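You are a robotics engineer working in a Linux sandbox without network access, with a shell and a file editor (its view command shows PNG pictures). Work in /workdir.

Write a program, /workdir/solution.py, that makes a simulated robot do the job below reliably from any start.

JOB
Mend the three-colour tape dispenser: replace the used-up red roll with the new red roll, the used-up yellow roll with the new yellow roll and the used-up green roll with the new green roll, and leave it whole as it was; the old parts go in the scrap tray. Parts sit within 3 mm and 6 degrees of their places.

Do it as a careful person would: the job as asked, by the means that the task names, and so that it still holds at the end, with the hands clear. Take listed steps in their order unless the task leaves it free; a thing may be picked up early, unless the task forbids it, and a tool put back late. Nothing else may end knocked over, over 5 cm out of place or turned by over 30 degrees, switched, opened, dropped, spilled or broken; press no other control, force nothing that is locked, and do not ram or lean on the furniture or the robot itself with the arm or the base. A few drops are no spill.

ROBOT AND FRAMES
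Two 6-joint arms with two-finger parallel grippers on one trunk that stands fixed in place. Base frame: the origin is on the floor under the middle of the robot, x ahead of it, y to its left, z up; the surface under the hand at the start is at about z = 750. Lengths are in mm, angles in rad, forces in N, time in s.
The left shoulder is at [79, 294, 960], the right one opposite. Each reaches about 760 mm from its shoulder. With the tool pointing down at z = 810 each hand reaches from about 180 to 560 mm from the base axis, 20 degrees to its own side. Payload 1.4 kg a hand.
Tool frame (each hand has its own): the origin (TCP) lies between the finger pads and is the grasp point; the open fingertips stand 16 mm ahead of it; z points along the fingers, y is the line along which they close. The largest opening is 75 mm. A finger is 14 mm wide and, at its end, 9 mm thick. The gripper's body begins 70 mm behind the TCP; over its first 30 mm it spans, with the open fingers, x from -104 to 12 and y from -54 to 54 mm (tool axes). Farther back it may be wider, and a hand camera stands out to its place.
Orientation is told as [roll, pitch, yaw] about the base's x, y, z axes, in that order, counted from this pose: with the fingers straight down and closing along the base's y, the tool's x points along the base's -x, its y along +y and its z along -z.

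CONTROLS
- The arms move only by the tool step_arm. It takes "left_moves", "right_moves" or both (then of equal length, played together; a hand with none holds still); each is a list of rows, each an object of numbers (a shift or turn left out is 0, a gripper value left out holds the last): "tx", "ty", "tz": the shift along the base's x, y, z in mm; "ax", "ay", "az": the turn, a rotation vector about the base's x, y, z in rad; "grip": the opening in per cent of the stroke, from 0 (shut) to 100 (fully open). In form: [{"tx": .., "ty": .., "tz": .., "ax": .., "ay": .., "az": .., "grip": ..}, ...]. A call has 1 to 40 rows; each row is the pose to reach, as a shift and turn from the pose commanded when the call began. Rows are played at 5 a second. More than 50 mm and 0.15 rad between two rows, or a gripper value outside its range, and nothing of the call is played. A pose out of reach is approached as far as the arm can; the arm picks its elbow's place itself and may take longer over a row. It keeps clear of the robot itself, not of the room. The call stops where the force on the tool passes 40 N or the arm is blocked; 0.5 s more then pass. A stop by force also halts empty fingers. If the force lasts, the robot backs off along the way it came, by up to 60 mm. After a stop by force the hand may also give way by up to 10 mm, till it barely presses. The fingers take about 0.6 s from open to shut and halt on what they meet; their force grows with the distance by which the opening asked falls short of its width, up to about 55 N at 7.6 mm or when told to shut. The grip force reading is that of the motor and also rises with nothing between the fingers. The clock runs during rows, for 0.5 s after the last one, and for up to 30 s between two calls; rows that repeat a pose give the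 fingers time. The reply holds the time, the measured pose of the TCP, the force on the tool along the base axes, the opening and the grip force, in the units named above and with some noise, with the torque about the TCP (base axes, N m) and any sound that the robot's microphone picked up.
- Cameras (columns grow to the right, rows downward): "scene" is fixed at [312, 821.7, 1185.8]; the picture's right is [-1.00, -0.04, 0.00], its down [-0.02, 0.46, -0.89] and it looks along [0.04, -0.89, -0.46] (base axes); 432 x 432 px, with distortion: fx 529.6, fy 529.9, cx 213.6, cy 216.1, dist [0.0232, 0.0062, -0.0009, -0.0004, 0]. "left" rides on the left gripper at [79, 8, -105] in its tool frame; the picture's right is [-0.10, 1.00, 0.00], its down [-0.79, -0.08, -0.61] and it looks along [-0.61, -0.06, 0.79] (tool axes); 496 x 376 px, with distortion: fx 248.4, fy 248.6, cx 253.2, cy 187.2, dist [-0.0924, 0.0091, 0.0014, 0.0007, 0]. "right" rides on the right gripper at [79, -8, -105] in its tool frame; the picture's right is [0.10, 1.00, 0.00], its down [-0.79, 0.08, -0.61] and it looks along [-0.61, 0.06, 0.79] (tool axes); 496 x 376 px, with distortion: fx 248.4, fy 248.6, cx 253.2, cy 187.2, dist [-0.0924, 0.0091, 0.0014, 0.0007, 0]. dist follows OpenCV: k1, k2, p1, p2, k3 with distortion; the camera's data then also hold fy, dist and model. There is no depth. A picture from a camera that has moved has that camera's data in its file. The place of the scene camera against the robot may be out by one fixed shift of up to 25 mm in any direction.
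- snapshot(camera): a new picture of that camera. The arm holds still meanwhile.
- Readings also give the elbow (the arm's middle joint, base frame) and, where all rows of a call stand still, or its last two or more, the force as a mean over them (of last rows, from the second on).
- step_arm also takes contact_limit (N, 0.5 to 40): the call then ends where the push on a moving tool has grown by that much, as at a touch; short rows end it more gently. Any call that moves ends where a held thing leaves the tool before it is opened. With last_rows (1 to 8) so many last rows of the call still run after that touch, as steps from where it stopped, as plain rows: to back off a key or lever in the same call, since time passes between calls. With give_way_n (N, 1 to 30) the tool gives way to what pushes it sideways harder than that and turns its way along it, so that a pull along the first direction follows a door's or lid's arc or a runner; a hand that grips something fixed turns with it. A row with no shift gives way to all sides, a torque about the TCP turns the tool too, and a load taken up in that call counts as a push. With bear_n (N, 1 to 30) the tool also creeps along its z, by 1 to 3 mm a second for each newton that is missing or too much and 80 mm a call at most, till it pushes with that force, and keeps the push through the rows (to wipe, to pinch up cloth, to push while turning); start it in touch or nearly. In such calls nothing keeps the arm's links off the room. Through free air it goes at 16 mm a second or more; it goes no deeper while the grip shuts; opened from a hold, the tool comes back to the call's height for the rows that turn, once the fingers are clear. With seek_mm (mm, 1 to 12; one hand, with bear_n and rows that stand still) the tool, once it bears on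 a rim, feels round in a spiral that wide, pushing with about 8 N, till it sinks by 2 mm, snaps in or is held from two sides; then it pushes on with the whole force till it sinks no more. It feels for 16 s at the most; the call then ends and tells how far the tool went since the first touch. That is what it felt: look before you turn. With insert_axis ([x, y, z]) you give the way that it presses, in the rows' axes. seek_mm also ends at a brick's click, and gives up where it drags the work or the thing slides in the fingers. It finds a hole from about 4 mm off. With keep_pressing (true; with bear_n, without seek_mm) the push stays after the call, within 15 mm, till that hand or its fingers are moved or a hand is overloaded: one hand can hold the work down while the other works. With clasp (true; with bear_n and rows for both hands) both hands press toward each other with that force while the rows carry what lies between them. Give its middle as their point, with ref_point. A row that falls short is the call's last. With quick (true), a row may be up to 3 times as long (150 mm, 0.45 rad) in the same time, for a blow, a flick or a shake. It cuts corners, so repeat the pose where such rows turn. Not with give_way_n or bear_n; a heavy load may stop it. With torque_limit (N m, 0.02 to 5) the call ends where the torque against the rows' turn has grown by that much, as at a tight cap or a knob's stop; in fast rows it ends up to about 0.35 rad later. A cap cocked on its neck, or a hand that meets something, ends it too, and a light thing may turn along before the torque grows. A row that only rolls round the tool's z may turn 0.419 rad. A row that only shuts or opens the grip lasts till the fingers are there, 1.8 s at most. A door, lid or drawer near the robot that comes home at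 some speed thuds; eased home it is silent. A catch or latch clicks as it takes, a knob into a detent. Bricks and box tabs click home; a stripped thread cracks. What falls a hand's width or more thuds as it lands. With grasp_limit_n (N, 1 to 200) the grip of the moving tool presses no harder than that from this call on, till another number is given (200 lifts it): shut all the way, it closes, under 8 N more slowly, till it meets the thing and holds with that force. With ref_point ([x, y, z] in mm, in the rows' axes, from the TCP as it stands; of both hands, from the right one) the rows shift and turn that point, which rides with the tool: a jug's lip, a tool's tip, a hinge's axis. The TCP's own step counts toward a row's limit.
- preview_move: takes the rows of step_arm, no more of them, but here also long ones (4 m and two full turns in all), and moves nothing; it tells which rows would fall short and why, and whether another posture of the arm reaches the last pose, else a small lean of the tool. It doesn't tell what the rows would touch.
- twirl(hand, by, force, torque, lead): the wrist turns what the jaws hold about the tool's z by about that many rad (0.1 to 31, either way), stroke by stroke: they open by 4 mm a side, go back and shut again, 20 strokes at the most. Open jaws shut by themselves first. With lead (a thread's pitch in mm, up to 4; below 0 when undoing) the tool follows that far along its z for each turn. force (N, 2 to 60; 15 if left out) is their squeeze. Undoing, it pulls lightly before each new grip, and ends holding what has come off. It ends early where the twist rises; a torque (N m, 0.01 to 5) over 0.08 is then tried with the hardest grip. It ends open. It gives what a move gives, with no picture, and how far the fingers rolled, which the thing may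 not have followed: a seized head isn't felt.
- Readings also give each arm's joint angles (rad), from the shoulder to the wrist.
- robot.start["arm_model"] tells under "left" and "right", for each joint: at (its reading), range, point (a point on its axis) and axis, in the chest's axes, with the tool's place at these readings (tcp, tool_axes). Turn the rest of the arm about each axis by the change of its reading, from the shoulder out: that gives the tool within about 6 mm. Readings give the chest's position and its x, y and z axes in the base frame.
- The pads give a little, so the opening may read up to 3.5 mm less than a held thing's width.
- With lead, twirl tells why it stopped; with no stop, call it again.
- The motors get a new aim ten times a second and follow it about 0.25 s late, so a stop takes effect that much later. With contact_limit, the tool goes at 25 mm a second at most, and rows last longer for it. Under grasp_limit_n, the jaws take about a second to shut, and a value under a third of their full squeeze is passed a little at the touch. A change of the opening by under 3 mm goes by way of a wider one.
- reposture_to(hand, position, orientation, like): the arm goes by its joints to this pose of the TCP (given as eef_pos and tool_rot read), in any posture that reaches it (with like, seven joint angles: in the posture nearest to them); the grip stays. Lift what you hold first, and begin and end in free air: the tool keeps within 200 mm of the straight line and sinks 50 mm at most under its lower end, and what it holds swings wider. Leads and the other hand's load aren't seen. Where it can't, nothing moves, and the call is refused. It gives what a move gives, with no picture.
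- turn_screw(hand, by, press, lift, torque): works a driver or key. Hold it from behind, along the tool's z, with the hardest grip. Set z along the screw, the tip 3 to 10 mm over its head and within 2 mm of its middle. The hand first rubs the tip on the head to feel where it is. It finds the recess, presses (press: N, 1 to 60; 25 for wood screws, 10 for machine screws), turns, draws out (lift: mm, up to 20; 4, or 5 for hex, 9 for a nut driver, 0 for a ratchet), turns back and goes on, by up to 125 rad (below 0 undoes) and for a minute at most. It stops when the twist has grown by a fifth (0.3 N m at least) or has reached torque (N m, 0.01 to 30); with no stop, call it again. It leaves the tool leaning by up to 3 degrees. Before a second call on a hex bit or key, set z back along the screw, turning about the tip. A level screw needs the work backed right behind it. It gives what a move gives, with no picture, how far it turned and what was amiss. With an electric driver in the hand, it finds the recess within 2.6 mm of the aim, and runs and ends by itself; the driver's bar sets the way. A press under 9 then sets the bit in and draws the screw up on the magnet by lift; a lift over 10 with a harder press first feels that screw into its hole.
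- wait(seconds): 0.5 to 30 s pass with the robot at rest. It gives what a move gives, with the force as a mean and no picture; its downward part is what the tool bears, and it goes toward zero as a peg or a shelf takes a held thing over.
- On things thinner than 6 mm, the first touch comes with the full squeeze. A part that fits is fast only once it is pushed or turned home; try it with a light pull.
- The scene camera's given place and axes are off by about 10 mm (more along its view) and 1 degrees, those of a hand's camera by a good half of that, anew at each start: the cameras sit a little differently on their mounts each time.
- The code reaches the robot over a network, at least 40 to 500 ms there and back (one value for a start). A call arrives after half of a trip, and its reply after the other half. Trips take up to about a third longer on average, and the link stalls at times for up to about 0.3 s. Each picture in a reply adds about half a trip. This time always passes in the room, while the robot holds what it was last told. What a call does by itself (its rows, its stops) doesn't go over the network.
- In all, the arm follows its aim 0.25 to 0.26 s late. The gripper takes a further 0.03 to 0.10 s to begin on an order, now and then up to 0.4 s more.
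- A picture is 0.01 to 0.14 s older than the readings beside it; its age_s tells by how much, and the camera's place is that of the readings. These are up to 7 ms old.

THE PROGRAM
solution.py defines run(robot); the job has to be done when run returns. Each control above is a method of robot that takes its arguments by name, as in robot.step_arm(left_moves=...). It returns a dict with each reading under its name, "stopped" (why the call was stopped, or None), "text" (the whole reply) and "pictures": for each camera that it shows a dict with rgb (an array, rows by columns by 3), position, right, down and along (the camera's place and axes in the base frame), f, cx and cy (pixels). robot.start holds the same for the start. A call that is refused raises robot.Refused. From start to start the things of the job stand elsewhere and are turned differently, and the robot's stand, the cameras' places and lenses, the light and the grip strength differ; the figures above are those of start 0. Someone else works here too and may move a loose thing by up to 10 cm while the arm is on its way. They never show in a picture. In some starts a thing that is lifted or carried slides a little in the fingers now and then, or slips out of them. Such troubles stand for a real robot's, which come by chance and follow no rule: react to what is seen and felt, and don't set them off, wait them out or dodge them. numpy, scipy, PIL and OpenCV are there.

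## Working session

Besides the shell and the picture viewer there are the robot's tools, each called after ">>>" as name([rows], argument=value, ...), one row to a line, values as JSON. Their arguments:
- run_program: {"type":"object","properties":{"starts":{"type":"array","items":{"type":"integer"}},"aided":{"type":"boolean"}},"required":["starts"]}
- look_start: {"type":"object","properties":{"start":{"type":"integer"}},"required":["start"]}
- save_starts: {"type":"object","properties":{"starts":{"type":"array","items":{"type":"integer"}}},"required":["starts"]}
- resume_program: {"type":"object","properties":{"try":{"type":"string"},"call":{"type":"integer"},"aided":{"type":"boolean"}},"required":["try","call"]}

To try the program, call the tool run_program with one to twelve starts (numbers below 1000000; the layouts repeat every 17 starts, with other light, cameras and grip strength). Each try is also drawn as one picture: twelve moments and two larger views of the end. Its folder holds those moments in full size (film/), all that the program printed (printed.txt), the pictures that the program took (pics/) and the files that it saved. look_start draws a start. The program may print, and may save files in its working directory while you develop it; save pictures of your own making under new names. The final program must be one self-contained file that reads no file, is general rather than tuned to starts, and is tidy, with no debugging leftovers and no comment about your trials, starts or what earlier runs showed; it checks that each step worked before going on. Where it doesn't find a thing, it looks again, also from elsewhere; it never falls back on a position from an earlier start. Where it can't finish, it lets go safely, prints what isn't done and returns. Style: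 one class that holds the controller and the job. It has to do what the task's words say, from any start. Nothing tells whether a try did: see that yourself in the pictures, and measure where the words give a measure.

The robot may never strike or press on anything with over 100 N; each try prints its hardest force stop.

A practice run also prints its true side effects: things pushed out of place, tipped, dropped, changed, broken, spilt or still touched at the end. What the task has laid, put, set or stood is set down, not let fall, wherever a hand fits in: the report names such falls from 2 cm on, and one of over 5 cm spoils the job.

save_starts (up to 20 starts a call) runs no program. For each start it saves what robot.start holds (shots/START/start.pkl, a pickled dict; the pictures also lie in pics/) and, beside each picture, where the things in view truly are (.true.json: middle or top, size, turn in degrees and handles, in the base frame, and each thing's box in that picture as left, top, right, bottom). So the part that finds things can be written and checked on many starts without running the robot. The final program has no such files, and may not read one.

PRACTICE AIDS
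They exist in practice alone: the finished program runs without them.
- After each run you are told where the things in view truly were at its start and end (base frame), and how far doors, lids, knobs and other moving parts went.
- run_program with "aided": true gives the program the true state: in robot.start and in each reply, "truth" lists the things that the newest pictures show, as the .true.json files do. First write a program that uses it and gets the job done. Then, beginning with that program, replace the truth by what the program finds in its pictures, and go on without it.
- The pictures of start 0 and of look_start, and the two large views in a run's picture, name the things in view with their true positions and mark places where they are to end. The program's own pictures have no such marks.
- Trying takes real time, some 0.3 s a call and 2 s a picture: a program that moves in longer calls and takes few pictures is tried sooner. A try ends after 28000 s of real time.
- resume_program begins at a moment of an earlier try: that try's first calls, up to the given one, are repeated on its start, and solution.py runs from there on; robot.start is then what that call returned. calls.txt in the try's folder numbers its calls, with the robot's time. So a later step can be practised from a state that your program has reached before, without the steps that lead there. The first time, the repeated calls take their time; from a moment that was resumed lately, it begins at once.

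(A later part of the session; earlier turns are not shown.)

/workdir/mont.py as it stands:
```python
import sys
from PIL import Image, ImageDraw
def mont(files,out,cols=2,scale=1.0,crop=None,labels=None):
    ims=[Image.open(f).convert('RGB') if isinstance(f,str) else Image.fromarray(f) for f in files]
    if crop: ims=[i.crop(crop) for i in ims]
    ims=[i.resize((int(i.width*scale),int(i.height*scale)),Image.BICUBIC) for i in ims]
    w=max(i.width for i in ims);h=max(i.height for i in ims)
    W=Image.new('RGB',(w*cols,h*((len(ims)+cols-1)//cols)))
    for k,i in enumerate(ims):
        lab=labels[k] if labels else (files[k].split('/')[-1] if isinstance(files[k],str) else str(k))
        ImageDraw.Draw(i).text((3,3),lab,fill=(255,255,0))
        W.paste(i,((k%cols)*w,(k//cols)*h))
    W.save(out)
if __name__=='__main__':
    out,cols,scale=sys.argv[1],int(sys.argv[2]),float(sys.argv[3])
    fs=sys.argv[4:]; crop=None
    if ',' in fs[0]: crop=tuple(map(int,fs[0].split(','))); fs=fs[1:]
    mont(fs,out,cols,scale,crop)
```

View /workdir/v/m.jpg

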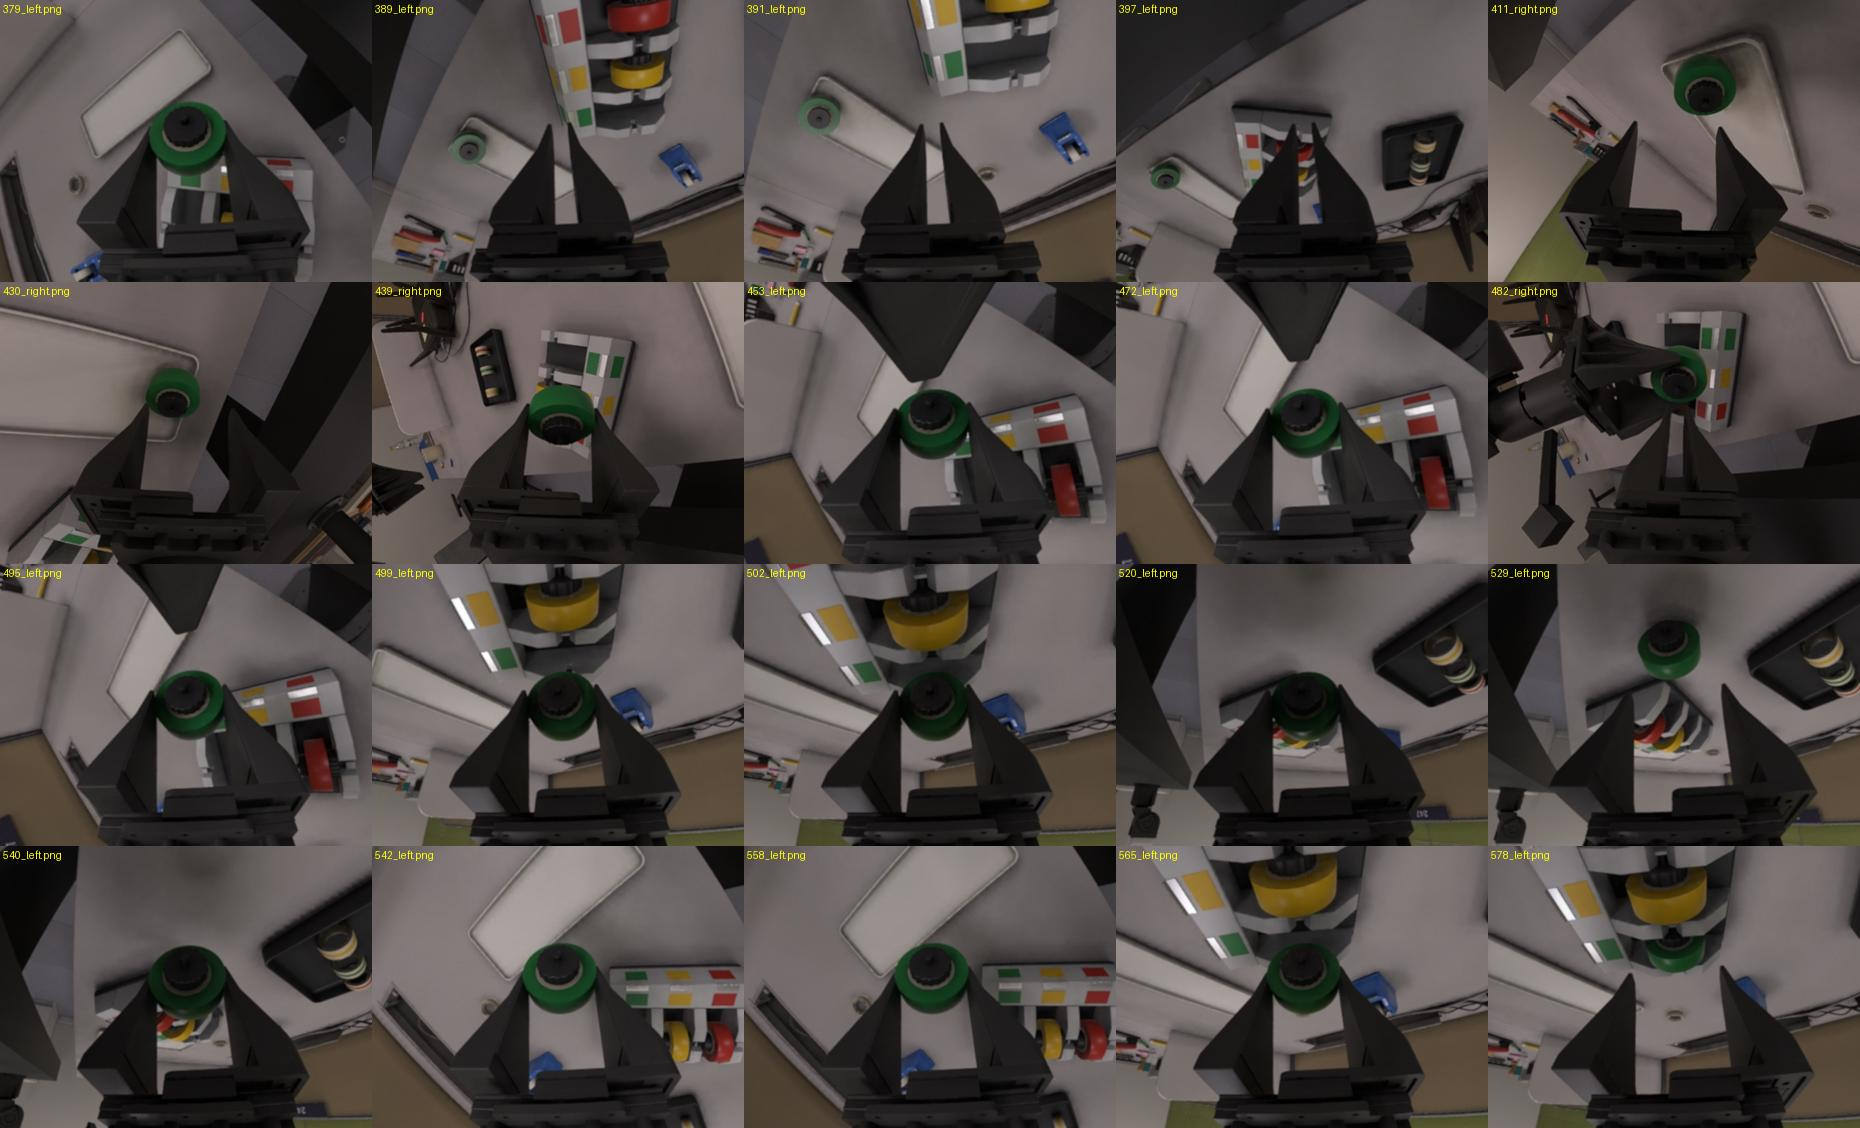

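>>> run_program(starts=[267,268,269,270,271,3141,27182,161803,424242,555001,890123,999331], aided=false)

```text
start 267: the program ran to its end; ended at 870 s after 460 calls; force stops 0; side effects: none; picture: runs/045_start267/film.png
truly, at the start (base frame, mm): three-colour tape dispenser middle [297.0, 49.0, 778.0], turned -130.0 degrees; ribbed spindle middle [349.0, 76.0, 795.0], turned -135.0 degrees; ribbed spindle middle [314.0, 35.0, 795.0], turned -135.0 degrees; ribbed spindle middle [279.0, -7.0, 795.0], turned -135.0 degrees; red roll middle [232.0, -138.0, 759.0], turned -164.0 degrees; yellow roll middle [416.0, -126.0, 759.0], turned -4.0 degrees; green roll middle [324.0, -271.0, 763.0], turned -122.0 degrees; used-up red roll middle [349.0, 76.0, 795.0], turned 50.0 degrees; used-up yellow roll middle [314.0, 35.0, 795.0], turned 50.0 degrees; used-up green roll middle [279.0, -7.0, 795.0], turned 50.0 degrees; scrap top [415.0, 280.0, 754.0], turned -116.0 degrees; supply tray middle [307.0, -263.0, 756.0], turned -91.0 degrees; scrap tray middle [415.0, 280.0, 762.0], turned -116.0 degrees; clear tape roll middle [551.0, -172.0, 756.0], turned -90.0 degrees; empty tape core middle [572.0, -17.0, 787.0], turned 100.0 degrees; tape spindle middle [572.0, -13.0, 787.0], turned 90.0 degrees
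truly, at the end (base frame, mm): three-colour tape dispenser middle [297.0, 49.0, 778.0], turned -130.0 degrees; ribbed spindle middle [350.0, 76.0, 795.0], turned 140.0 degrees; ribbed spindle middle [313.0, 34.0, 795.0], turned 140.0 degrees; ribbed spindle middle [279.0, -7.0, 795.0], turned -40.0 degrees; red roll middle [350.0, 76.0, 795.0], turned -40.0 degrees; yellow roll middle [313.0, 34.0, 795.0], turned 140.0 degrees; green roll middle [279.0, -7.0, 795.0], turned -40.0 degrees; used-up red roll middle [468.0, 262.0, 771.0], turned -116.0 degrees; used-up yellow roll middle [370.0, 303.0, 771.0], turned -116.0 degrees; used-up green roll middle [431.0, 302.0, 771.0], turned 109.0 degrees; scrap top [415.0, 280.0, 754.0], turned -116.0 degrees; supply tray middle [307.0, -263.0, 756.0], turned -91.0 degrees; scrap tray middle [415.0, 280.0, 762.0], turned -116.0 degrees; stapler arm middle [281.0, -751.0, 791.0], turned to -0.0 degrees (shut 0.0, open 9.0); clear tape roll middle [551.0, -172.0, 756.0], turned -90.0 degrees; stapler middle [280.0, -750.0, 766.0], turned -20.0 degrees
truly, parts that move: front right aerial turns from 0 (shut) to -75 (open) degrees: -16.2 at the start, -16.2 to -16.2 on the way, -16.2 at the end; stapler arm turns from 0 (shut) to 9 (open) degrees: -0 at the start, -0 to -0 on the way, -0 at the end; tape end slides from 0 (shut) to 90 (open) mm: 0 at the start, 0 to 0 on the way, 0 at the end; pairing button slides from 0 (shut) to 2 (open) mm: -0 at the start, -0 to -0 on the way, -0 at the end; right aerial turns from 0 (shut) to -75 (open) degrees: -5.1 at the start, -5.1 to -5.1 on the way, -5.1 at the end; router power button slides from 0 (shut) to 2 (open) mm: -0 at the start, -0 to -0 on the way, -0 at the end
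the right arm stopped: stopped in row 7 (right hand): the held thing left the tool; the commanded pose is now the measured one
The dispenser is mended.

start 268: the program ran to its end; ended at 704 s after 365 calls; force stops 0; side effects: none; picture: runs/045_start268/film.png
truly, at the start (base frame, mm): three-colour tape dispenser middle [375.0, -9.0, 778.0], turned -128.0 degrees; ribbed spindle middle [426.0, 19.0, 795.0], turned -132.0 degrees; ribbed spindle middle [393.0, -23.0, 795.0], turned -132.0 degrees; ribbed spindle middle [360.0, -66.0, 795.0], turned -132.0 degrees; red roll middle [476.0, -284.0, 763.0], turned -52.0 degrees; yellow roll middle [340.0, -404.0, 759.0], turned 141.0 degrees; green roll middle [263.0, -193.0, 759.0], turned 84.0 degrees; used-up red roll middle [426.0, 19.0, 795.0], turned 53.0 degrees; used-up yellow roll middle [393.0, -23.0, 795.0], turned 53.0 degrees; used-up green roll middle [360.0, -66.0, 795.0], turned 53.0 degrees; scrap top [388.0, 237.0, 754.0], turned -85.0 degrees; supply tray middle [395.0, -290.0, 756.0], turned -90.0 degrees; scrap tray middle [388.0, 237.0, 762.0], turned -85.0 degrees; clear tape roll middle [601.0, -222.0, 756.0], turned -90.0 degrees; empty tape core middle [622.0, -67.0, 787.0], turned 100.0 degrees; tape spindle middle [622.0, -63.0, 787.0], turned 90.0 degrees
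truly, at the end (base frame, mm): three-colour tape dispenser middle [375.0, -9.0, 778.0], turned -128.0 degrees; ribbed spindle middle [427.0, 20.0, 795.0], turned 142.0 degrees; ribbed spindle middle [393.0, -23.0, 795.0], turned 142.0 degrees; ribbed spindle middle [360.0, -65.0, 795.0], turned -38.0 degrees; red roll middle [427.0, 20.0, 795.0], turned 142.0 degrees; yellow roll middle [393.0, -23.0, 795.0], turned -38.0 degrees; green roll middle [360.0, -65.0, 795.0], turned 142.0 degrees; used-up red roll middle [440.0, 239.0, 771.0], turned 95.0 degrees; used-up yellow roll middle [371.0, 229.0, 771.0], turned 103.0 degrees; used-up green roll middle [410.0, 263.0, 771.0], turned 50.0 degrees; scrap top [388.0, 237.0, 754.0], turned -85.0 degrees; supply tray middle [395.0, -290.0, 756.0], turned -90.0 degrees; scrap tray middle [388.0, 237.0, 762.0], turned -85.0 degrees; front right aerial middle [670.0, 303.0, 820.0], turned to -16.2 degrees (shut 0.0, open -75.0); clear tape roll middle [601.0, -222.0, 756.0], turned -90.0 degrees; stapler arm middle [331.0, -801.0, 791.0], turned to -0.0 degrees (shut 0.0, open 9.0)
truly, parts that move: front right aerial turns from 0 (shut) to -75 (open) degrees: -16.2 at the start, -16.2 to -16.2 on the way, -16.2 at the end; stapler arm turns from 0 (shut) to 9 (open) degrees: -0 at the start, -0 to -0 on the way, -0 at the end; tape end slides from 0 (shut) to 90 (open) mm: 0 at the start, 0 to 0 on the way, 0 at the end; right aerial turns from 0 (shut) to -75 (open) degrees: -5.1 at the start, -5.1 to -5.1 on the way, -5.1 at the end; pairing button slides from 0 (shut) to 2 (open) mm: -0 at the start, -0 to -0 on the way, -0 at the end
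The dispenser is mended.

start 269: the program ran to its end; ended at 775 s after 399 calls; force stops 0; side effects: none; picture: runs/045_start269/film.png
truly, at the start (base frame, mm): three-colour tape dispenser middle [462.0, -36.0, 778.0], turned -58.0 degrees; ribbed spindle middle [453.0, 22.0, 795.0], turned -62.0 degrees; ribbed spindle middle [482.0, -24.0, 795.0], turned -62.0 degrees; ribbed spindle middle [510.0, -70.0, 795.0], turned -62.0 degrees; red roll middle [418.0, -298.0, 763.0], turned -85.0 degrees; yellow roll middle [486.0, -375.0, 759.0], turned 50.0 degrees; green roll middle [505.0, -274.0, 763.0], turned 25.0 degrees; used-up red roll middle [453.0, 22.0, 795.0], turned 123.0 degrees; used-up yellow roll middle [482.0, -24.0, 795.0], turned 123.0 degrees; used-up green roll middle [510.0, -70.0, 795.0], turned 123.0 degrees; scrap top [411.0, 190.0, 754.0], turned -98.0 degrees; scrap tray middle [411.0, 190.0, 762.0], turned -98.0 degrees; supply tray middle [418.0, -297.0, 756.0], turned -85.0 degrees; clear tape roll middle [651.0, -222.0, 756.0], turned -90.0 degrees; empty tape core middle [672.0, -67.0, 787.0], turned 100.0 degrees; tape spindle middle [672.0, -63.0, 787.0], turned 90.0 degrees
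truly, at the end (base frame, mm): three-colour tape dispenser middle [462.0, -36.0, 778.0], turned -58.0 degrees; ribbed spindle middle [453.0, 23.0, 795.0], turned -148.0 degrees; ribbed spindle middle [481.0, -23.0, 795.0], turned -148.0 degrees; ribbed spindle middle [510.0, -69.0, 795.0], turned 31.0 degrees; red roll middle [453.0, 23.0, 795.0], turned -148.0 degrees; yellow roll middle [481.0, -23.0, 795.0], turned 32.0 degrees; green roll middle [510.0, -69.0, 795.0], turned -149.0 degrees; used-up red roll middle [467.0, 187.0, 771.0], turned -98.0 degrees; used-up yellow roll middle [361.0, 203.0, 771.0], turned -99.0 degrees; used-up green roll middle [409.0, 164.0, 771.0], turned 172.0 degrees; scrap top [411.0, 190.0, 754.0], turned -98.0 degrees; supply tray middle [416.0, -298.0, 756.0], turned -85.0 degrees; scrap tray middle [411.0, 190.0, 762.0], turned -98.0 degrees; front right aerial middle [720.0, 303.0, 820.0], turned to -16.2 degrees (shut 0.0, open -75.0); clear tape roll middle [651.0, -222.0, 756.0], turned -90.0 degrees
truly, parts that move: front right aerial turns from 0 (shut) to -75 (open) degrees: -16.2 at the start, -16.2 to -16.2 on the way, -16.2 at the end; right aerial turns from 0 (shut) to -75 (open) degrees: -5.1 at the start, -5.1 to -5.1 on the way, -5.1 at the end; tape end slides from 0 (shut) to 90 (open) mm: 0 at the start, 0 to 0 on the way, 0 at the end
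The dispenser is mended.

start 270: the program ran to its end; ended at 987 s after 507 calls; force stops 0; side effects: none; picture: runs/045_start270/film.png
truly, at the start (base frame, mm): three-colour tape dispenser middle [338.0, -117.0, 778.0], turned -108.0 degrees; ribbed spindle middle [377.0, -73.0, 795.0], turned -113.0 degrees; ribbed spindle middle [360.0, -124.0, 795.0], turned -113.0 degrees; ribbed spindle middle [343.0, -176.0, 795.0], turned -113.0 degrees; red roll middle [450.0, -461.0, 759.0], turned -106.0 degrees; yellow roll middle [380.0, -316.0, 763.0], turned -169.0 degrees; green roll middle [504.0, -245.0, 759.0], turned 160.0 degrees; used-up red roll middle [377.0, -73.0, 795.0], turned 72.0 degrees; used-up yellow roll middle [360.0, -124.0, 795.0], turned 72.0 degrees; used-up green roll middle [343.0, -176.0, 795.0], turned 72.0 degrees; scrap top [413.0, 132.0, 754.0], turned -58.0 degrees; supply tray middle [395.0, -340.0, 756.0], turned -90.0 degrees; scrap tray middle [413.0, 132.0, 762.0], turned -58.0 degrees; clear tape roll middle [601.0, -272.0, 756.0], turned -90.0 degrees; empty tape core middle [622.0, -117.0, 787.0], turned 100.0 degrees; tape spindle middle [622.0, -113.0, 787.0], turned 90.0 degrees
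truly, at the end (base frame, mm): three-colour tape dispenser middle [339.0, -118.0, 778.0], turned -108.0 degrees; ribbed spindle middle [377.0, -73.0, 795.0], turned 163.0 degrees; ribbed spindle middle [361.0, -124.0, 795.0], turned 162.0 degrees; ribbed spindle middle [344.0, -176.0, 795.0], turned -18.0 degrees; red roll middle [377.0, -73.0, 795.0], turned 162.0 degrees; yellow roll middle [361.0, -124.0, 795.0], turned 162.0 degrees; green roll middle [344.0, -176.0, 795.0], turned 162.0 degrees; used-up red roll middle [440.0, 148.0, 771.0], turned -103.0 degrees; used-up yellow roll middle [369.0, 106.0, 771.0], turned -59.0 degrees; used-up green roll middle [406.0, 100.0, 771.0], turned -103.0 degrees; scrap top [413.0, 132.0, 754.0], turned -58.0 degrees; supply tray middle [395.0, -340.0, 756.0], turned -90.0 degrees; scrap tray middle [413.0, 132.0, 762.0], turned -58.0 degrees; tape end middle [577.0, -271.0, 756.0], slid to 0.0 (shut 0.0, open 90.0); clear tape roll middle [601.0, -272.0, 756.0], turned -90.0 degrees
truly, parts that move: front right aerial turns from 0 (shut) to -75 (open) degrees: -16.2 at the start, -16.2 to -16.2 on the way, -16.2 at the end; tape end slides from 0 (shut) to 90 (open) mm: 0 at the start, 0 to 0 on the way, 0 at the end; right aerial turns from 0 (shut) to -75 (open) degrees: -5.1 at the start, -5.1 to -5.1 on the way, -5.1 at the end
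the left hand does not get hold of the used-up green roll
the left hand does not get hold of the used-up green roll
the left hand does not get hold of the used-up green roll
the left hand does not get hold of the used-up green roll
the left hand does not get hold of the used-up green roll
the left hand does not get hold of the used-up green roll
the left hand does not get hold of the used-up green roll
the left hand does not get hold of the used-up green roll
The dispenser is mended.

start 271: the program ran to its end; ended at 779 s after 364 calls; force stops 0; side effects: none; picture: runs/045_start271/film.png
truly, at the start (base frame, mm): three-colour tape dispenser middle [325.0, 48.0, 778.0], turned -105.0 degrees; ribbed spindle middle [361.0, 94.0, 795.0], turned -109.0 degrees; ribbed spindle middle [348.0, 42.0, 795.0], turned -109.0 degrees; ribbed spindle middle [334.0, -11.0, 795.0], turned -109.0 degrees; red roll middle [485.0, -93.0, 759.0], turned -120.0 degrees; yellow roll middle [363.0, -362.0, 759.0], turned -138.0 degrees; green roll middle [315.0, -126.0, 759.0], turned -80.0 degrees; used-up red roll middle [361.0, 94.0, 795.0], turned 76.0 degrees; used-up yellow roll middle [348.0, 42.0, 795.0], turned 76.0 degrees; used-up green roll middle [334.0, -11.0, 795.0], turned 76.0 degrees; scrap top [300.0, 262.0, 754.0], turned -86.0 degrees; scrap tray middle [300.0, 262.0, 762.0], turned -86.0 degrees; supply tray middle [345.0, -240.0, 756.0], turned -90.0 degrees; empty tape core middle [572.0, -17.0, 787.0], turned 100.0 degrees; tape spindle middle [572.0, -13.0, 787.0], turned 90.0 degrees; clear tape roll middle [551.0, -172.0, 756.0], turned -90.0 degrees
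truly, at the end (base frame, mm): three-colour tape dispenser middle [325.0, 47.0, 778.0], turned -105.0 degrees; ribbed spindle middle [362.0, 95.0, 795.0], turned 165.0 degrees; ribbed spindle middle [348.0, 42.0, 795.0], turned -15.0 degrees; ribbed spindle middle [334.0, -10.0, 795.0], turned 165.0 degrees; red roll middle [362.0, 95.0, 795.0], turned -15.0 degrees; yellow roll middle [348.0, 42.0, 795.0], turned -15.0 degrees; green roll middle [334.0, -10.0, 795.0], turned -15.0 degrees; used-up red roll middle [354.0, 270.0, 771.0], turned -87.0 degrees; used-up yellow roll middle [281.0, 238.0, 771.0], turned -176.0 degrees; used-up green roll middle [276.0, 286.0, 771.0], turned -176.0 degrees; scrap top [300.0, 262.0, 754.0], turned -86.0 degrees; scrap tray middle [300.0, 262.0, 762.0], turned -86.0 degrees; supply tray middle [345.0, -240.0, 756.0], turned -90.0 degrees; front right aerial middle [620.0, 353.0, 820.0], turned to -16.2 degrees (shut 0.0, open -75.0); stapler arm middle [281.0, -751.0, 791.0], turned to -0.0 degrees (shut 0.0, open 9.0); tape end middle [527.0, -171.0, 756.0], slid to 0.0 (shut 0.0, open 90.0)
truly, parts that move: front right aerial turns from 0 (shut) to -75 (open) degrees: -16.2 at the start, -16.2 to -16.2 on the way, -16.2 at the end; stapler arm turns from 0 (shut) to 9 (open) degrees: -0 at the start, -0 to -0 on the way, -0 at the end; tape end slides from 0 (shut) to 90 (open) mm: 0 at the start, 0 to 0 on the way, 0 at the end; router power button slides from 0 (shut) to 2 (open) mm: -0 at the start, -0 to -0 on the way, -0 at the end; right aerial turns from 0 (shut) to -75 (open) degrees: -5.1 at the start, -5.1 to -5.1 on the way, -5.1 at the end
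The dispenser is mended.

start 3141: the program ran to its end; ended at 763 s after 389 calls; force stops 0; side effects: none; picture: runs/045_start3141/film.png
truly, at the start (base frame, mm): three-colour tape dispenser middle [375.0, -9.0, 778.0], turned -128.0 degrees; ribbed spindle middle [426.0, 19.0, 795.0], turned -132.0 degrees; ribbed spindle middle [393.0, -23.0, 795.0], turned -132.0 degrees; ribbed spindle middle [360.0, -66.0, 795.0], turned -132.0 degrees; red roll middle [476.0, -284.0, 763.0], turned -52.0 degrees; yellow roll middle [340.0, -404.0, 759.0], turned 141.0 degrees; green roll middle [263.0, -193.0, 759.0], turned 84.0 degrees; used-up red roll middle [426.0, 19.0, 795.0], turned 53.0 degrees; used-up yellow roll middle [393.0, -23.0, 795.0], turned 53.0 degrees; used-up green roll middle [360.0, -66.0, 795.0], turned 53.0 degrees; scrap top [388.0, 237.0, 754.0], turned -85.0 degrees; scrap tray middle [388.0, 237.0, 762.0], turned -85.0 degrees; supply tray middle [395.0, -290.0, 756.0], turned -90.0 degrees; clear tape roll middle [601.0, -222.0, 756.0], turned -90.0 degrees; empty tape core middle [622.0, -67.0, 787.0], turned 100.0 degrees; tape spindle middle [622.0, -63.0, 787.0], turned 90.0 degrees
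truly, at the end (base frame, mm): three-colour tape dispenser middle [375.0, -9.0, 778.0], turned -128.0 degrees; ribbed spindle middle [426.0, 19.0, 795.0], turned 141.0 degrees; ribbed spindle middle [393.0, -23.0, 795.0], turned -38.0 degrees; ribbed spindle middle [360.0, -65.0, 795.0], turned -37.0 degrees; red roll middle [426.0, 19.0, 795.0], turned 141.0 degrees; yellow roll middle [393.0, -23.0, 795.0], turned -38.0 degrees; green roll middle [360.0, -65.0, 795.0], turned 143.0 degrees; used-up red roll middle [438.0, 247.0, 771.0], turned -85.0 degrees; used-up yellow roll middle [363.0, 240.0, 771.0], turned -85.0 degrees; used-up green roll middle [421.0, 214.0, 771.0], turned 140.0 degrees; scrap top [388.0, 237.0, 754.0], turned -85.0 degrees; supply tray middle [395.0, -290.0, 756.0], turned -90.0 degrees; scrap tray middle [388.0, 237.0, 762.0], turned -85.0 degrees; front right aerial middle [670.0, 303.0, 820.0], turned to -16.2 degrees (shut 0.0, open -75.0); clear tape roll middle [601.0, -222.0, 756.0], turned -90.0 degrees; stapler arm middle [331.0, -801.0, 791.0], turned to -0.0 degrees (shut 0.0, open 9.0)
truly, parts that move: front right aerial turns from 0 (shut) to -75 (open) degrees: -16.2 at the start, -16.2 to -16.2 on the way, -16.2 at the end; stapler arm turns from 0 (shut) to 9 (open) degrees: -0 at the start, -0 to -0 on the way, -0 at the end; tape end slides from 0 (shut) to 90 (open) mm: 0 at the start, 0 to 0 on the way, 0 at the end; right aerial turns from 0 (shut) to -75 (open) degrees: -5.1 at the start, -5.1 to -5.1 on the way, -5.1 at the end
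The dispenser is mended.

start 27182: the program ran to its end; ended at 816 s after 366 calls; force stops 0; side effects: none; picture: runs/045_start27182/film.png
truly, at the start (base frame, mm): three-colour tape dispenser middle [325.0, 48.0, 778.0], turned -105.0 degrees; ribbed spindle middle [361.0, 94.0, 795.0], turned -109.0 degrees; ribbed spindle middle [348.0, 42.0, 795.0], turned -109.0 degrees; ribbed spindle middle [334.0, -11.0, 795.0], turned -109.0 degrees; red roll middle [485.0, -93.0, 759.0], turned -120.0 degrees; yellow roll middle [363.0, -362.0, 759.0], turned -138.0 degrees; green roll middle [315.0, -126.0, 759.0], turned -80.0 degrees; used-up red roll middle [361.0, 94.0, 795.0], turned 76.0 degrees; used-up yellow roll middle [348.0, 42.0, 795.0], turned 76.0 degrees; used-up green roll middle [334.0, -11.0, 795.0], turned 76.0 degrees; scrap top [300.0, 262.0, 754.0], turned -86.0 degrees; scrap tray middle [300.0, 262.0, 762.0], turned -86.0 degrees; supply tray middle [345.0, -240.0, 756.0], turned -90.0 degrees; empty tape core middle [572.0, -17.0, 787.0], turned 100.0 degrees; tape spindle middle [572.0, -13.0, 787.0], turned 90.0 degrees; tape dispenser middle [562.0, -13.0, 776.0], turned -90.0 degrees
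truly, at the end (base frame, mm): three-colour tape dispenser middle [325.0, 48.0, 778.0], turned -105.0 degrees; ribbed spindle middle [362.0, 94.0, 795.0], turned 165.0 degrees; ribbed spindle middle [348.0, 42.0, 795.0], turned 166.0 degrees; ribbed spindle middle [334.0, -10.0, 795.0], turned 166.0 degrees; red roll middle [362.0, 94.0, 795.0], turned -15.0 degrees; yellow roll middle [348.0, 42.0, 795.0], turned -14.0 degrees; green roll middle [334.0, -10.0, 795.0], turned -14.0 degrees; used-up red roll middle [352.0, 263.0, 771.0], turned 94.0 degrees; used-up yellow roll middle [280.0, 235.0, 771.0], turned -176.0 degrees; used-up green roll middle [267.0, 285.0, 771.0], turned 4.0 degrees; scrap top [300.0, 262.0, 754.0], turned -86.0 degrees; scrap tray middle [300.0, 262.0, 762.0], turned -86.0 degrees; supply tray middle [345.0, -240.0, 756.0], turned -90.0 degrees; stapler arm middle [281.0, -751.0, 791.0], turned to -0.0 degrees (shut 0.0, open 9.0); tape end middle [527.0, -171.0, 756.0], slid to 0.0 (shut 0.0, open 90.0); stapler middle [280.0, -750.0, 766.0], turned -20.0 degrees
truly, parts that move: front right aerial turns from 0 (shut) to -75 (open) degrees: -16.2 at the start, -16.2 to -16.2 on the way, -16.2 at the end; stapler arm turns from 0 (shut) to 9 (open) degrees: -0 at the start, -0 to -0 on the way, -0 at the end; right aerial turns from 0 (shut) to -75 (open) degrees: -5.1 at the start, -5.1 to -5.1 on the way, -5.1 at the end; router power button slides from 0 (shut) to 2 (open) mm: -0 at the start, -0 to -0 on the way, -0 at the end; tape end slides from 0 (shut) to 90 (open) mm: 0 at the start, 0 to 0 on the way, 0 at the end
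The dispenser is mended.

start 161803: the program ran to its end; ended at 786 s after 408 calls; force stops 0; side effects: none; picture: runs/045_start161803/film.png
truly, at the start (base frame, mm): three-colour tape dispenser middle [462.0, -36.0, 778.0], turned -58.0 degrees; ribbed spindle middle [453.0, 22.0, 795.0], turned -62.0 degrees; ribbed spindle middle [482.0, -24.0, 795.0], turned -62.0 degrees; ribbed spindle middle [510.0, -70.0, 795.0], turned -62.0 degrees; red roll middle [418.0, -298.0, 763.0], turned -85.0 degrees; yellow roll middle [486.0, -375.0, 759.0], turned 50.0 degrees; green roll middle [505.0, -274.0, 763.0], turned 25.0 degrees; used-up red roll middle [453.0, 22.0, 795.0], turned 123.0 degrees; used-up yellow roll middle [482.0, -24.0, 795.0], turned 123.0 degrees; used-up green roll middle [510.0, -70.0, 795.0], turned 123.0 degrees; scrap top [411.0, 190.0, 754.0], turned -98.0 degrees; scrap tray middle [411.0, 190.0, 762.0], turned -98.0 degrees; supply tray middle [418.0, -297.0, 756.0], turned -85.0 degrees; clear tape roll middle [651.0, -222.0, 756.0], turned -90.0 degrees; empty tape core middle [672.0, -67.0, 787.0], turned 100.0 degrees; tape spindle middle [672.0, -63.0, 787.0], turned 90.0 degrees
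truly, at the end (base frame, mm): three-colour tape dispenser middle [462.0, -36.0, 778.0], turned -58.0 degrees; ribbed spindle middle [453.0, 22.0, 795.0], turned -148.0 degrees; ribbed spindle middle [481.0, -24.0, 795.0], turned -147.0 degrees; ribbed spindle middle [510.0, -70.0, 795.0], turned 31.0 degrees; red roll middle [453.0, 22.0, 795.0], turned -148.0 degrees; yellow roll middle [481.0, -24.0, 795.0], turned 33.0 degrees; green roll middle [510.0, -70.0, 795.0], turned -149.0 degrees; used-up red roll middle [461.0, 189.0, 771.0], turned -99.0 degrees; used-up yellow roll middle [361.0, 203.0, 771.0], turned -99.0 degrees; used-up green roll middle [402.0, 167.0, 771.0], turned -8.0 degrees; scrap top [411.0, 190.0, 754.0], turned -98.0 degrees; supply tray middle [418.0, -297.0, 756.0], turned -85.0 degrees; scrap tray middle [411.0, 190.0, 762.0], turned -98.0 degrees; clear tape roll middle [651.0, -222.0, 756.0], turned -90.0 degrees
truly, parts that move: front right aerial turns from 0 (shut) to -75 (open) degrees: -16.2 at the start, -16.2 to -16.2 on the way, -16.2 at the end; right aerial turns from 0 (shut) to -75 (open) degrees: -5.1 at the start, -5.1 to -5.1 on the way, -5.1 at the end; tape end slides from 0 (shut) to 90 (open) mm: 0 at the start, 0 to 0 on the way, 0 at the end
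The dispenser is mended.

start 424242: the program ran to its end; ended at 793 s after 364 calls; force stops 0; side effects: none; picture: runs/045_start424242/film.png
truly, at the start (base frame, mm): three-colour tape dispenser middle [435.0, 107.0, 778.0], turned -131.0 degrees; ribbed spindle middle [488.0, 133.0, 795.0], turned -135.0 degrees; ribbed spindle middle [453.0, 92.0, 795.0], turned -135.0 degrees; ribbed spindle middle [417.0, 51.0, 795.0], turned -135.0 degrees; red roll middle [486.0, -102.0, 763.0], turned -160.0 degrees; yellow roll middle [393.0, -76.0, 763.0], turned 178.0 degrees; green roll middle [313.0, -188.0, 759.0], turned 158.0 degrees; used-up red roll middle [488.0, 133.0, 795.0], turned 50.0 degrees; used-up yellow roll middle [453.0, 92.0, 795.0], turned 50.0 degrees; used-up green roll middle [417.0, 51.0, 795.0], turned 50.0 degrees; scrap top [497.0, 327.0, 754.0], turned -79.0 degrees; supply tray middle [445.0, -90.0, 756.0], turned -90.0 degrees; scrap tray middle [497.0, 327.0, 762.0], turned -79.0 degrees; tape spindle middle [672.0, 137.0, 787.0], turned 90.0 degrees; empty tape core middle [672.0, 134.0, 787.0], turned 100.0 degrees; tape dispenser middle [662.0, 137.0, 776.0], turned -90.0 degrees
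truly, at the end (base frame, mm): three-colour tape dispenser middle [435.0, 107.0, 778.0], turned -131.0 degrees; ribbed spindle middle [488.0, 133.0, 795.0], turned -41.0 degrees; ribbed spindle middle [453.0, 92.0, 795.0], turned -41.0 degrees; ribbed spindle middle [418.0, 51.0, 795.0], turned -41.0 degrees; red roll middle [488.0, 133.0, 795.0], turned -41.0 degrees; yellow roll middle [453.0, 92.0, 795.0], turned -41.0 degrees; green roll middle [418.0, 51.0, 795.0], turned 139.0 degrees; used-up red roll middle [546.0, 342.0, 771.0], turned -79.0 degrees; used-up yellow roll middle [448.0, 315.0, 771.0], turned 101.0 degrees; used-up green roll middle [500.0, 333.0, 771.0], turned -79.0 degrees; scrap top [497.0, 327.0, 754.0], turned -79.0 degrees; stapler arm middle [381.0, -600.0, 791.0], turned to -0.0 degrees (shut 0.0, open 9.0); scrap tray middle [497.0, 327.0, 762.0], turned -79.0 degrees; stapler middle [380.0, -600.0, 766.0], turned -20.0 degrees; highlighter middle [540.0, -600.0, 759.0], turned -10.0 degrees; supply tray middle [445.0, -90.0, 756.0], turned -90.0 degrees
truly, parts that move: stapler arm turns from 0 (shut) to 9 (open) degrees: -0 at the start, -0 to -0 on the way, -0 at the end; tape end slides from 0 (shut) to 90 (open) mm: 0 at the start, 0 to 0 on the way, 0 at the end; front right aerial turns from 0 (shut) to -75 (open) degrees: -16.2 at the start, -16.2 to -16.2 on the way, -16.2 at the end
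The dispenser is mended.

start 555001: the program ran to its end; ended at 705 s after 369 calls; force stops 0; side effects: none; picture: runs/045_start555001/film.png
truly, at the start (base frame, mm): three-colour tape dispenser middle [349.0, 109.0, 778.0], turned -35.0 degrees; ribbed spindle middle [318.0, 159.0, 795.0], turned -40.0 degrees; ribbed spindle middle [362.0, 128.0, 795.0], turned -40.0 degrees; ribbed spindle middle [406.0, 96.0, 795.0], turned -40.0 degrees; red roll middle [395.0, -140.0, 763.0], turned -90.0 degrees; yellow roll middle [318.0, -145.0, 763.0], turned 103.0 degrees; green roll middle [354.0, -259.0, 759.0], turned 147.0 degrees; used-up red roll middle [318.0, 159.0, 795.0], turned 146.0 degrees; used-up yellow roll middle [362.0, 128.0, 795.0], turned 146.0 degrees; used-up green roll middle [406.0, 96.0, 795.0], turned 146.0 degrees; scrap top [486.0, 330.0, 754.0], turned -102.0 degrees; supply tray middle [395.0, -140.0, 756.0], turned -90.0 degrees; scrap tray middle [486.0, 330.0, 762.0], turned -102.0 degrees; tape spindle middle [622.0, 87.0, 787.0], turned 90.0 degrees; empty tape core middle [622.0, 83.0, 787.0], turned 100.0 degrees; tape dispenser middle [612.0, 87.0, 776.0], turned -90.0 degrees
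truly, at the end (base frame, mm): three-colour tape dispenser middle [349.0, 109.0, 778.0], turned -35.0 degrees; ribbed spindle middle [362.0, 128.0, 795.0], turned -124.0 degrees; ribbed spindle middle [406.0, 97.0, 795.0], turned 56.0 degrees; red roll middle [319.0, 158.0, 795.0], turned 55.0 degrees; yellow roll middle [362.0, 128.0, 795.0], turned -124.0 degrees; green roll middle [406.0, 97.0, 795.0], turned 56.0 degrees; used-up red roll middle [536.0, 326.0, 771.0], turned -102.0 degrees; used-up yellow roll middle [437.0, 346.0, 771.0], turned -101.0 degrees; used-up green roll middle [489.0, 336.0, 771.0], turned -101.0 degrees; scrap top [486.0, 330.0, 754.0], turned -102.0 degrees; scrap tray middle [486.0, 330.0, 762.0], turned -102.0 degrees; stapler arm middle [331.0, -651.0, 791.0], turned to -0.0 degrees (shut 0.0, open 9.0); stapler middle [330.0, -650.0, 766.0], turned -20.0 degrees; supply tray middle [395.0, -140.0, 756.0], turned -90.0 degrees; highlighter middle [490.0, -650.0, 759.0], turned -10.0 degrees; pen middle [430.0, -750.0, 755.0], turned -65.0 degrees
truly, parts that move: front right aerial turns from 0 (shut) to -75 (open) degrees: -16.2 at the start, -16.2 to -16.2 on the way, -16.2 at the end; tape end slides from 0 (shut) to 90 (open) mm: 0 at the start, 0 to 0 on the way, 0 at the end; stapler arm turns from 0 (shut) to 9 (open) degrees: -0 at the start, -0 to -0 on the way, -0 at the end; right aerial turns from 0 (shut) to -75 (open) degrees: -5.1 at the start, -5.1 to -5.1 on the way, -5.1 at the end
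The dispenser is mended.

start 890123: the program ran to its end; ended at 831 s after 379 calls; force stops 0; side effects: none; picture: runs/045_start890123/film.png
truly, at the start (base frame, mm): three-colour tape dispenser middle [313.0, 83.0, 778.0], turned -93.0 degrees; ribbed spindle middle [339.0, 136.0, 795.0], turned -97.0 degrees; ribbed spindle middle [336.0, 82.0, 795.0], turned -97.0 degrees; ribbed spindle middle [334.0, 28.0, 795.0], turned -97.0 degrees; red roll middle [336.0, -65.0, 759.0], turned -174.0 degrees; yellow roll middle [541.0, 126.0, 759.0], turned 168.0 degrees; green roll middle [465.0, -294.0, 759.0], turned -32.0 degrees; used-up red roll middle [339.0, 136.0, 795.0], turned 88.0 degrees; used-up yellow roll middle [336.0, 82.0, 795.0], turned 88.0 degrees; used-up green roll middle [334.0, 28.0, 795.0], turned 88.0 degrees; scrap top [401.0, 344.0, 754.0], turned -95.0 degrees; scrap tray middle [401.0, 344.0, 762.0], turned -95.0 degrees; supply tray middle [395.0, -190.0, 756.0], turned -90.0 degrees; tape spindle middle [622.0, 37.0, 787.0], turned 90.0 degrees; empty tape core middle [622.0, 33.0, 787.0], turned 100.0 degrees; tape dispenser middle [612.0, 37.0, 776.0], turned -90.0 degrees
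truly, at the end (base frame, mm): three-colour tape dispenser middle [313.0, 83.0, 778.0], turned -93.0 degrees; ribbed spindle middle [339.0, 136.0, 795.0], turned -2.0 degrees; ribbed spindle middle [337.0, 82.0, 795.0], turned 177.0 degrees; ribbed spindle middle [333.0, 28.0, 795.0], turned 178.0 degrees; red roll middle [339.0, 136.0, 795.0], turned -2.0 degrees; yellow roll middle [337.0, 82.0, 795.0], turned -3.0 degrees; green roll middle [333.0, 28.0, 795.0], turned 178.0 degrees; used-up red roll middle [457.0, 342.0, 771.0], turned -95.0 degrees; used-up yellow roll middle [353.0, 354.0, 771.0], turned -96.0 degrees; used-up green roll middle [405.0, 350.0, 771.0], turned -96.0 degrees; scrap top [401.0, 344.0, 754.0], turned -95.0 degrees; scrap tray middle [401.0, 344.0, 762.0], turned -95.0 degrees; supply tray middle [395.0, -190.0, 756.0], turned -90.0 degrees; stapler arm middle [331.0, -701.0, 791.0], turned to -0.0 degrees (shut 0.0, open 9.0); stapler middle [330.0, -700.0, 766.0], turned -20.0 degrees; front right aerial middle [670.0, 403.0, 820.0], turned to -16.2 degrees (shut 0.0, open -75.0)
truly, parts that move: front right aerial turns from 0 (shut) to -75 (open) degrees: -16.2 at the start, -16.2 to -16.2 on the way, -16.2 at the end; tape end slides from 0 (shut) to 90 (open) mm: 0 at the start, 0 to 0 on the way, 0 at the end; stapler arm turns from 0 (shut) to 9 (open) degrees: -0 at the start, -0 to -0 on the way, -0 at the end; right aerial turns from 0 (shut) to -75 (open) degrees: -5.1 at the start, -5.1 to -5.1 on the way, -5.1 at the end; router power button slides from 0 (shut) to 2 (open) mm: -0 at the start, -0 to -0 on the way, -0 at the end
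The dispenser is mended.

start 999331: the program ran to its end; ended at 826 s after 412 calls; force stops 0; side effects: none; picture: runs/045_start999331/film.png
truly, at the start (base frame, mm): three-colour tape dispenser middle [313.0, 83.0, 778.0], turned -93.0 degrees; ribbed spindle middle [339.0, 136.0, 795.0], turned -97.0 degrees; ribbed spindle middle [336.0, 82.0, 795.0], turned -97.0 degrees; ribbed spindle middle [334.0, 28.0, 795.0], turned -97.0 degrees; red roll middle [336.0, -65.0, 759.0], turned -174.0 degrees; yellow roll middle [541.0, 126.0, 759.0], turned 168.0 degrees; green roll middle [465.0, -294.0, 759.0], turned -32.0 degrees; used-up red roll middle [339.0, 136.0, 795.0], turned 88.0 degrees; used-up yellow roll middle [336.0, 82.0, 795.0], turned 88.0 degrees; used-up green roll middle [334.0, 28.0, 795.0], turned 88.0 degrees; scrap top [401.0, 344.0, 754.0], turned -95.0 degrees; supply tray middle [395.0, -190.0, 756.0], turned -90.0 degrees; scrap tray middle [401.0, 344.0, 762.0], turned -95.0 degrees; tape spindle middle [622.0, 37.0, 787.0], turned 90.0 degrees; empty tape core middle [622.0, 33.0, 787.0], turned 100.0 degrees; tape dispenser middle [612.0, 37.0, 776.0], turned -90.0 degrees
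truly, at the end (base frame, mm): three-colour tape dispenser middle [313.0, 83.0, 778.0], turned -93.0 degrees; ribbed spindle middle [339.0, 136.0, 795.0], turned -3.0 degrees; ribbed spindle middle [337.0, 82.0, 795.0], turned 177.0 degrees; ribbed spindle middle [334.0, 28.0, 795.0], turned 177.0 degrees; red roll middle [339.0, 136.0, 795.0], turned -3.0 degrees; yellow roll middle [337.0, 82.0, 795.0], turned -3.0 degrees; green roll middle [334.0, 28.0, 795.0], turned -3.0 degrees; used-up red roll middle [455.0, 345.0, 771.0], turned -96.0 degrees; used-up yellow roll middle [356.0, 354.0, 771.0], turned -96.0 degrees; used-up green roll middle [404.0, 350.0, 771.0], turned -95.0 degrees; scrap top [401.0, 344.0, 754.0], turned -95.0 degrees; scrap tray middle [401.0, 344.0, 762.0], turned -95.0 degrees; supply tray middle [395.0, -190.0, 756.0], turned -90.0 degrees; stapler arm middle [331.0, -701.0, 791.0], turned to -0.0 degrees (shut 0.0, open 9.0); stapler middle [330.0, -700.0, 766.0], turned -20.0 degrees; highlighter middle [490.0, -700.0, 759.0], turned -10.0 degrees
truly, parts that move: front right aerial turns from 0 (shut) to -75 (open) degrees: -16.2 at the start, -16.2 to -16.2 on the way, -16.2 at the end; stapler arm turns from 0 (shut) to 9 (open) degrees: -0 at the start, -0 to -0 on the way, -0 at the end; tape end slides from 0 (shut) to 90 (open) mm: 0 at the start, 0 to 0 on the way, 0 at the end; router power button slides from 0 (shut) to 2 (open) mm: -0 at the start, -0 to -0 on the way, -0 at the end; right aerial turns from 0 (shut) to -75 (open) degrees: -5.1 at the start, -5.1 to -5.1 on the way, -5.1 at the end
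The dispenser is mended.
```

```bash
cd /workdir && ls runs/045_start270/pics | grep png | awk -F_ '$1>270' | tr '\n' ' '; echo; ls runs/045_start555001/pics | grep png | tr '\n' ' '; ls runs/045_start555001/film
```

```text
271_right.png 278_left.png 284_left.png 287_left.png 300_left.png 305_left.png 322_left.png 338_left.png 354_left.png 370_left.png 386_left.png 401_left.png 420_left.png 437_left.png 448_left.png 452_left.png 454_right.png 457_right.png 466_left.png 469_left.png 477_left.png 480_right.png 483_right.png 494_right.png 502_right.png 505_right.png 507_left.png 510_left.png 518_left.png 520_right.png 523_right.png 531_left.png 535_left.png 538_left.png 552_left.png 
000_left.png 000_right.png 000_scene.png 005_right.png 008_right.png 010_right.png 013_right.png 015_right.png 018_left.png 020_left.png 023_left.png 025_left.png 028_left.png 031_right.png 034_right.png 044_right.png 047_right.png 058_left.png 066_left.png 069_left.png 072_right.png 075_right.png 085_left.png 089_left.png 097_left.png 101_right.png 104_right.png 116_right.png 127_right.png 130_right.png 132_left.png 135_left.png 146_left.png 149_right.png 152_right.png 159_left.png 163_left.png 166_left.png 180_left.png 184_left.png 191_left.png 194_left.png 196_right.png 199_right.png 209_left.png 212_left.png 220_left.png 223_right.png 226_right.png 238_right.png 246_right.png 248_right.png 250_left.png 253_left.png 263_left.png 265_right.png 268_right.png 276_left.png 279_left.png 282_left.png 296_left.png 299_left.png 307_left.png 309_left.png 311_right.png 314_right.png 325_left.png 328_left.png 336_left.png 339_right.png 342_right.png 353_right.png 361_right.png 363_right.png 365_left.png 368_left.png 377_left.png 380_right.png 383_right.png 389_left.png 394_left.png 397_left.png 410_left.png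 00_0s.png
01_32s.png
02_80s.png
03_101s.png
04_141s.png
05_194s.png
06_234s.png
07_297s.png
08_377s.png
09_466s.png
10_575s.png
11_705s.png
```

```bash
cd /workdir && python3 mont.py v/m.jpg 4 0.95 runs/045_start270/pics/{305,322,338,386,401,420,437,448}_*.png runs/045_start555001/pics/{166,180,410}_*.png runs/045_start555001/film/11_705s.png >/dev/null
```

```text
(no output)
```

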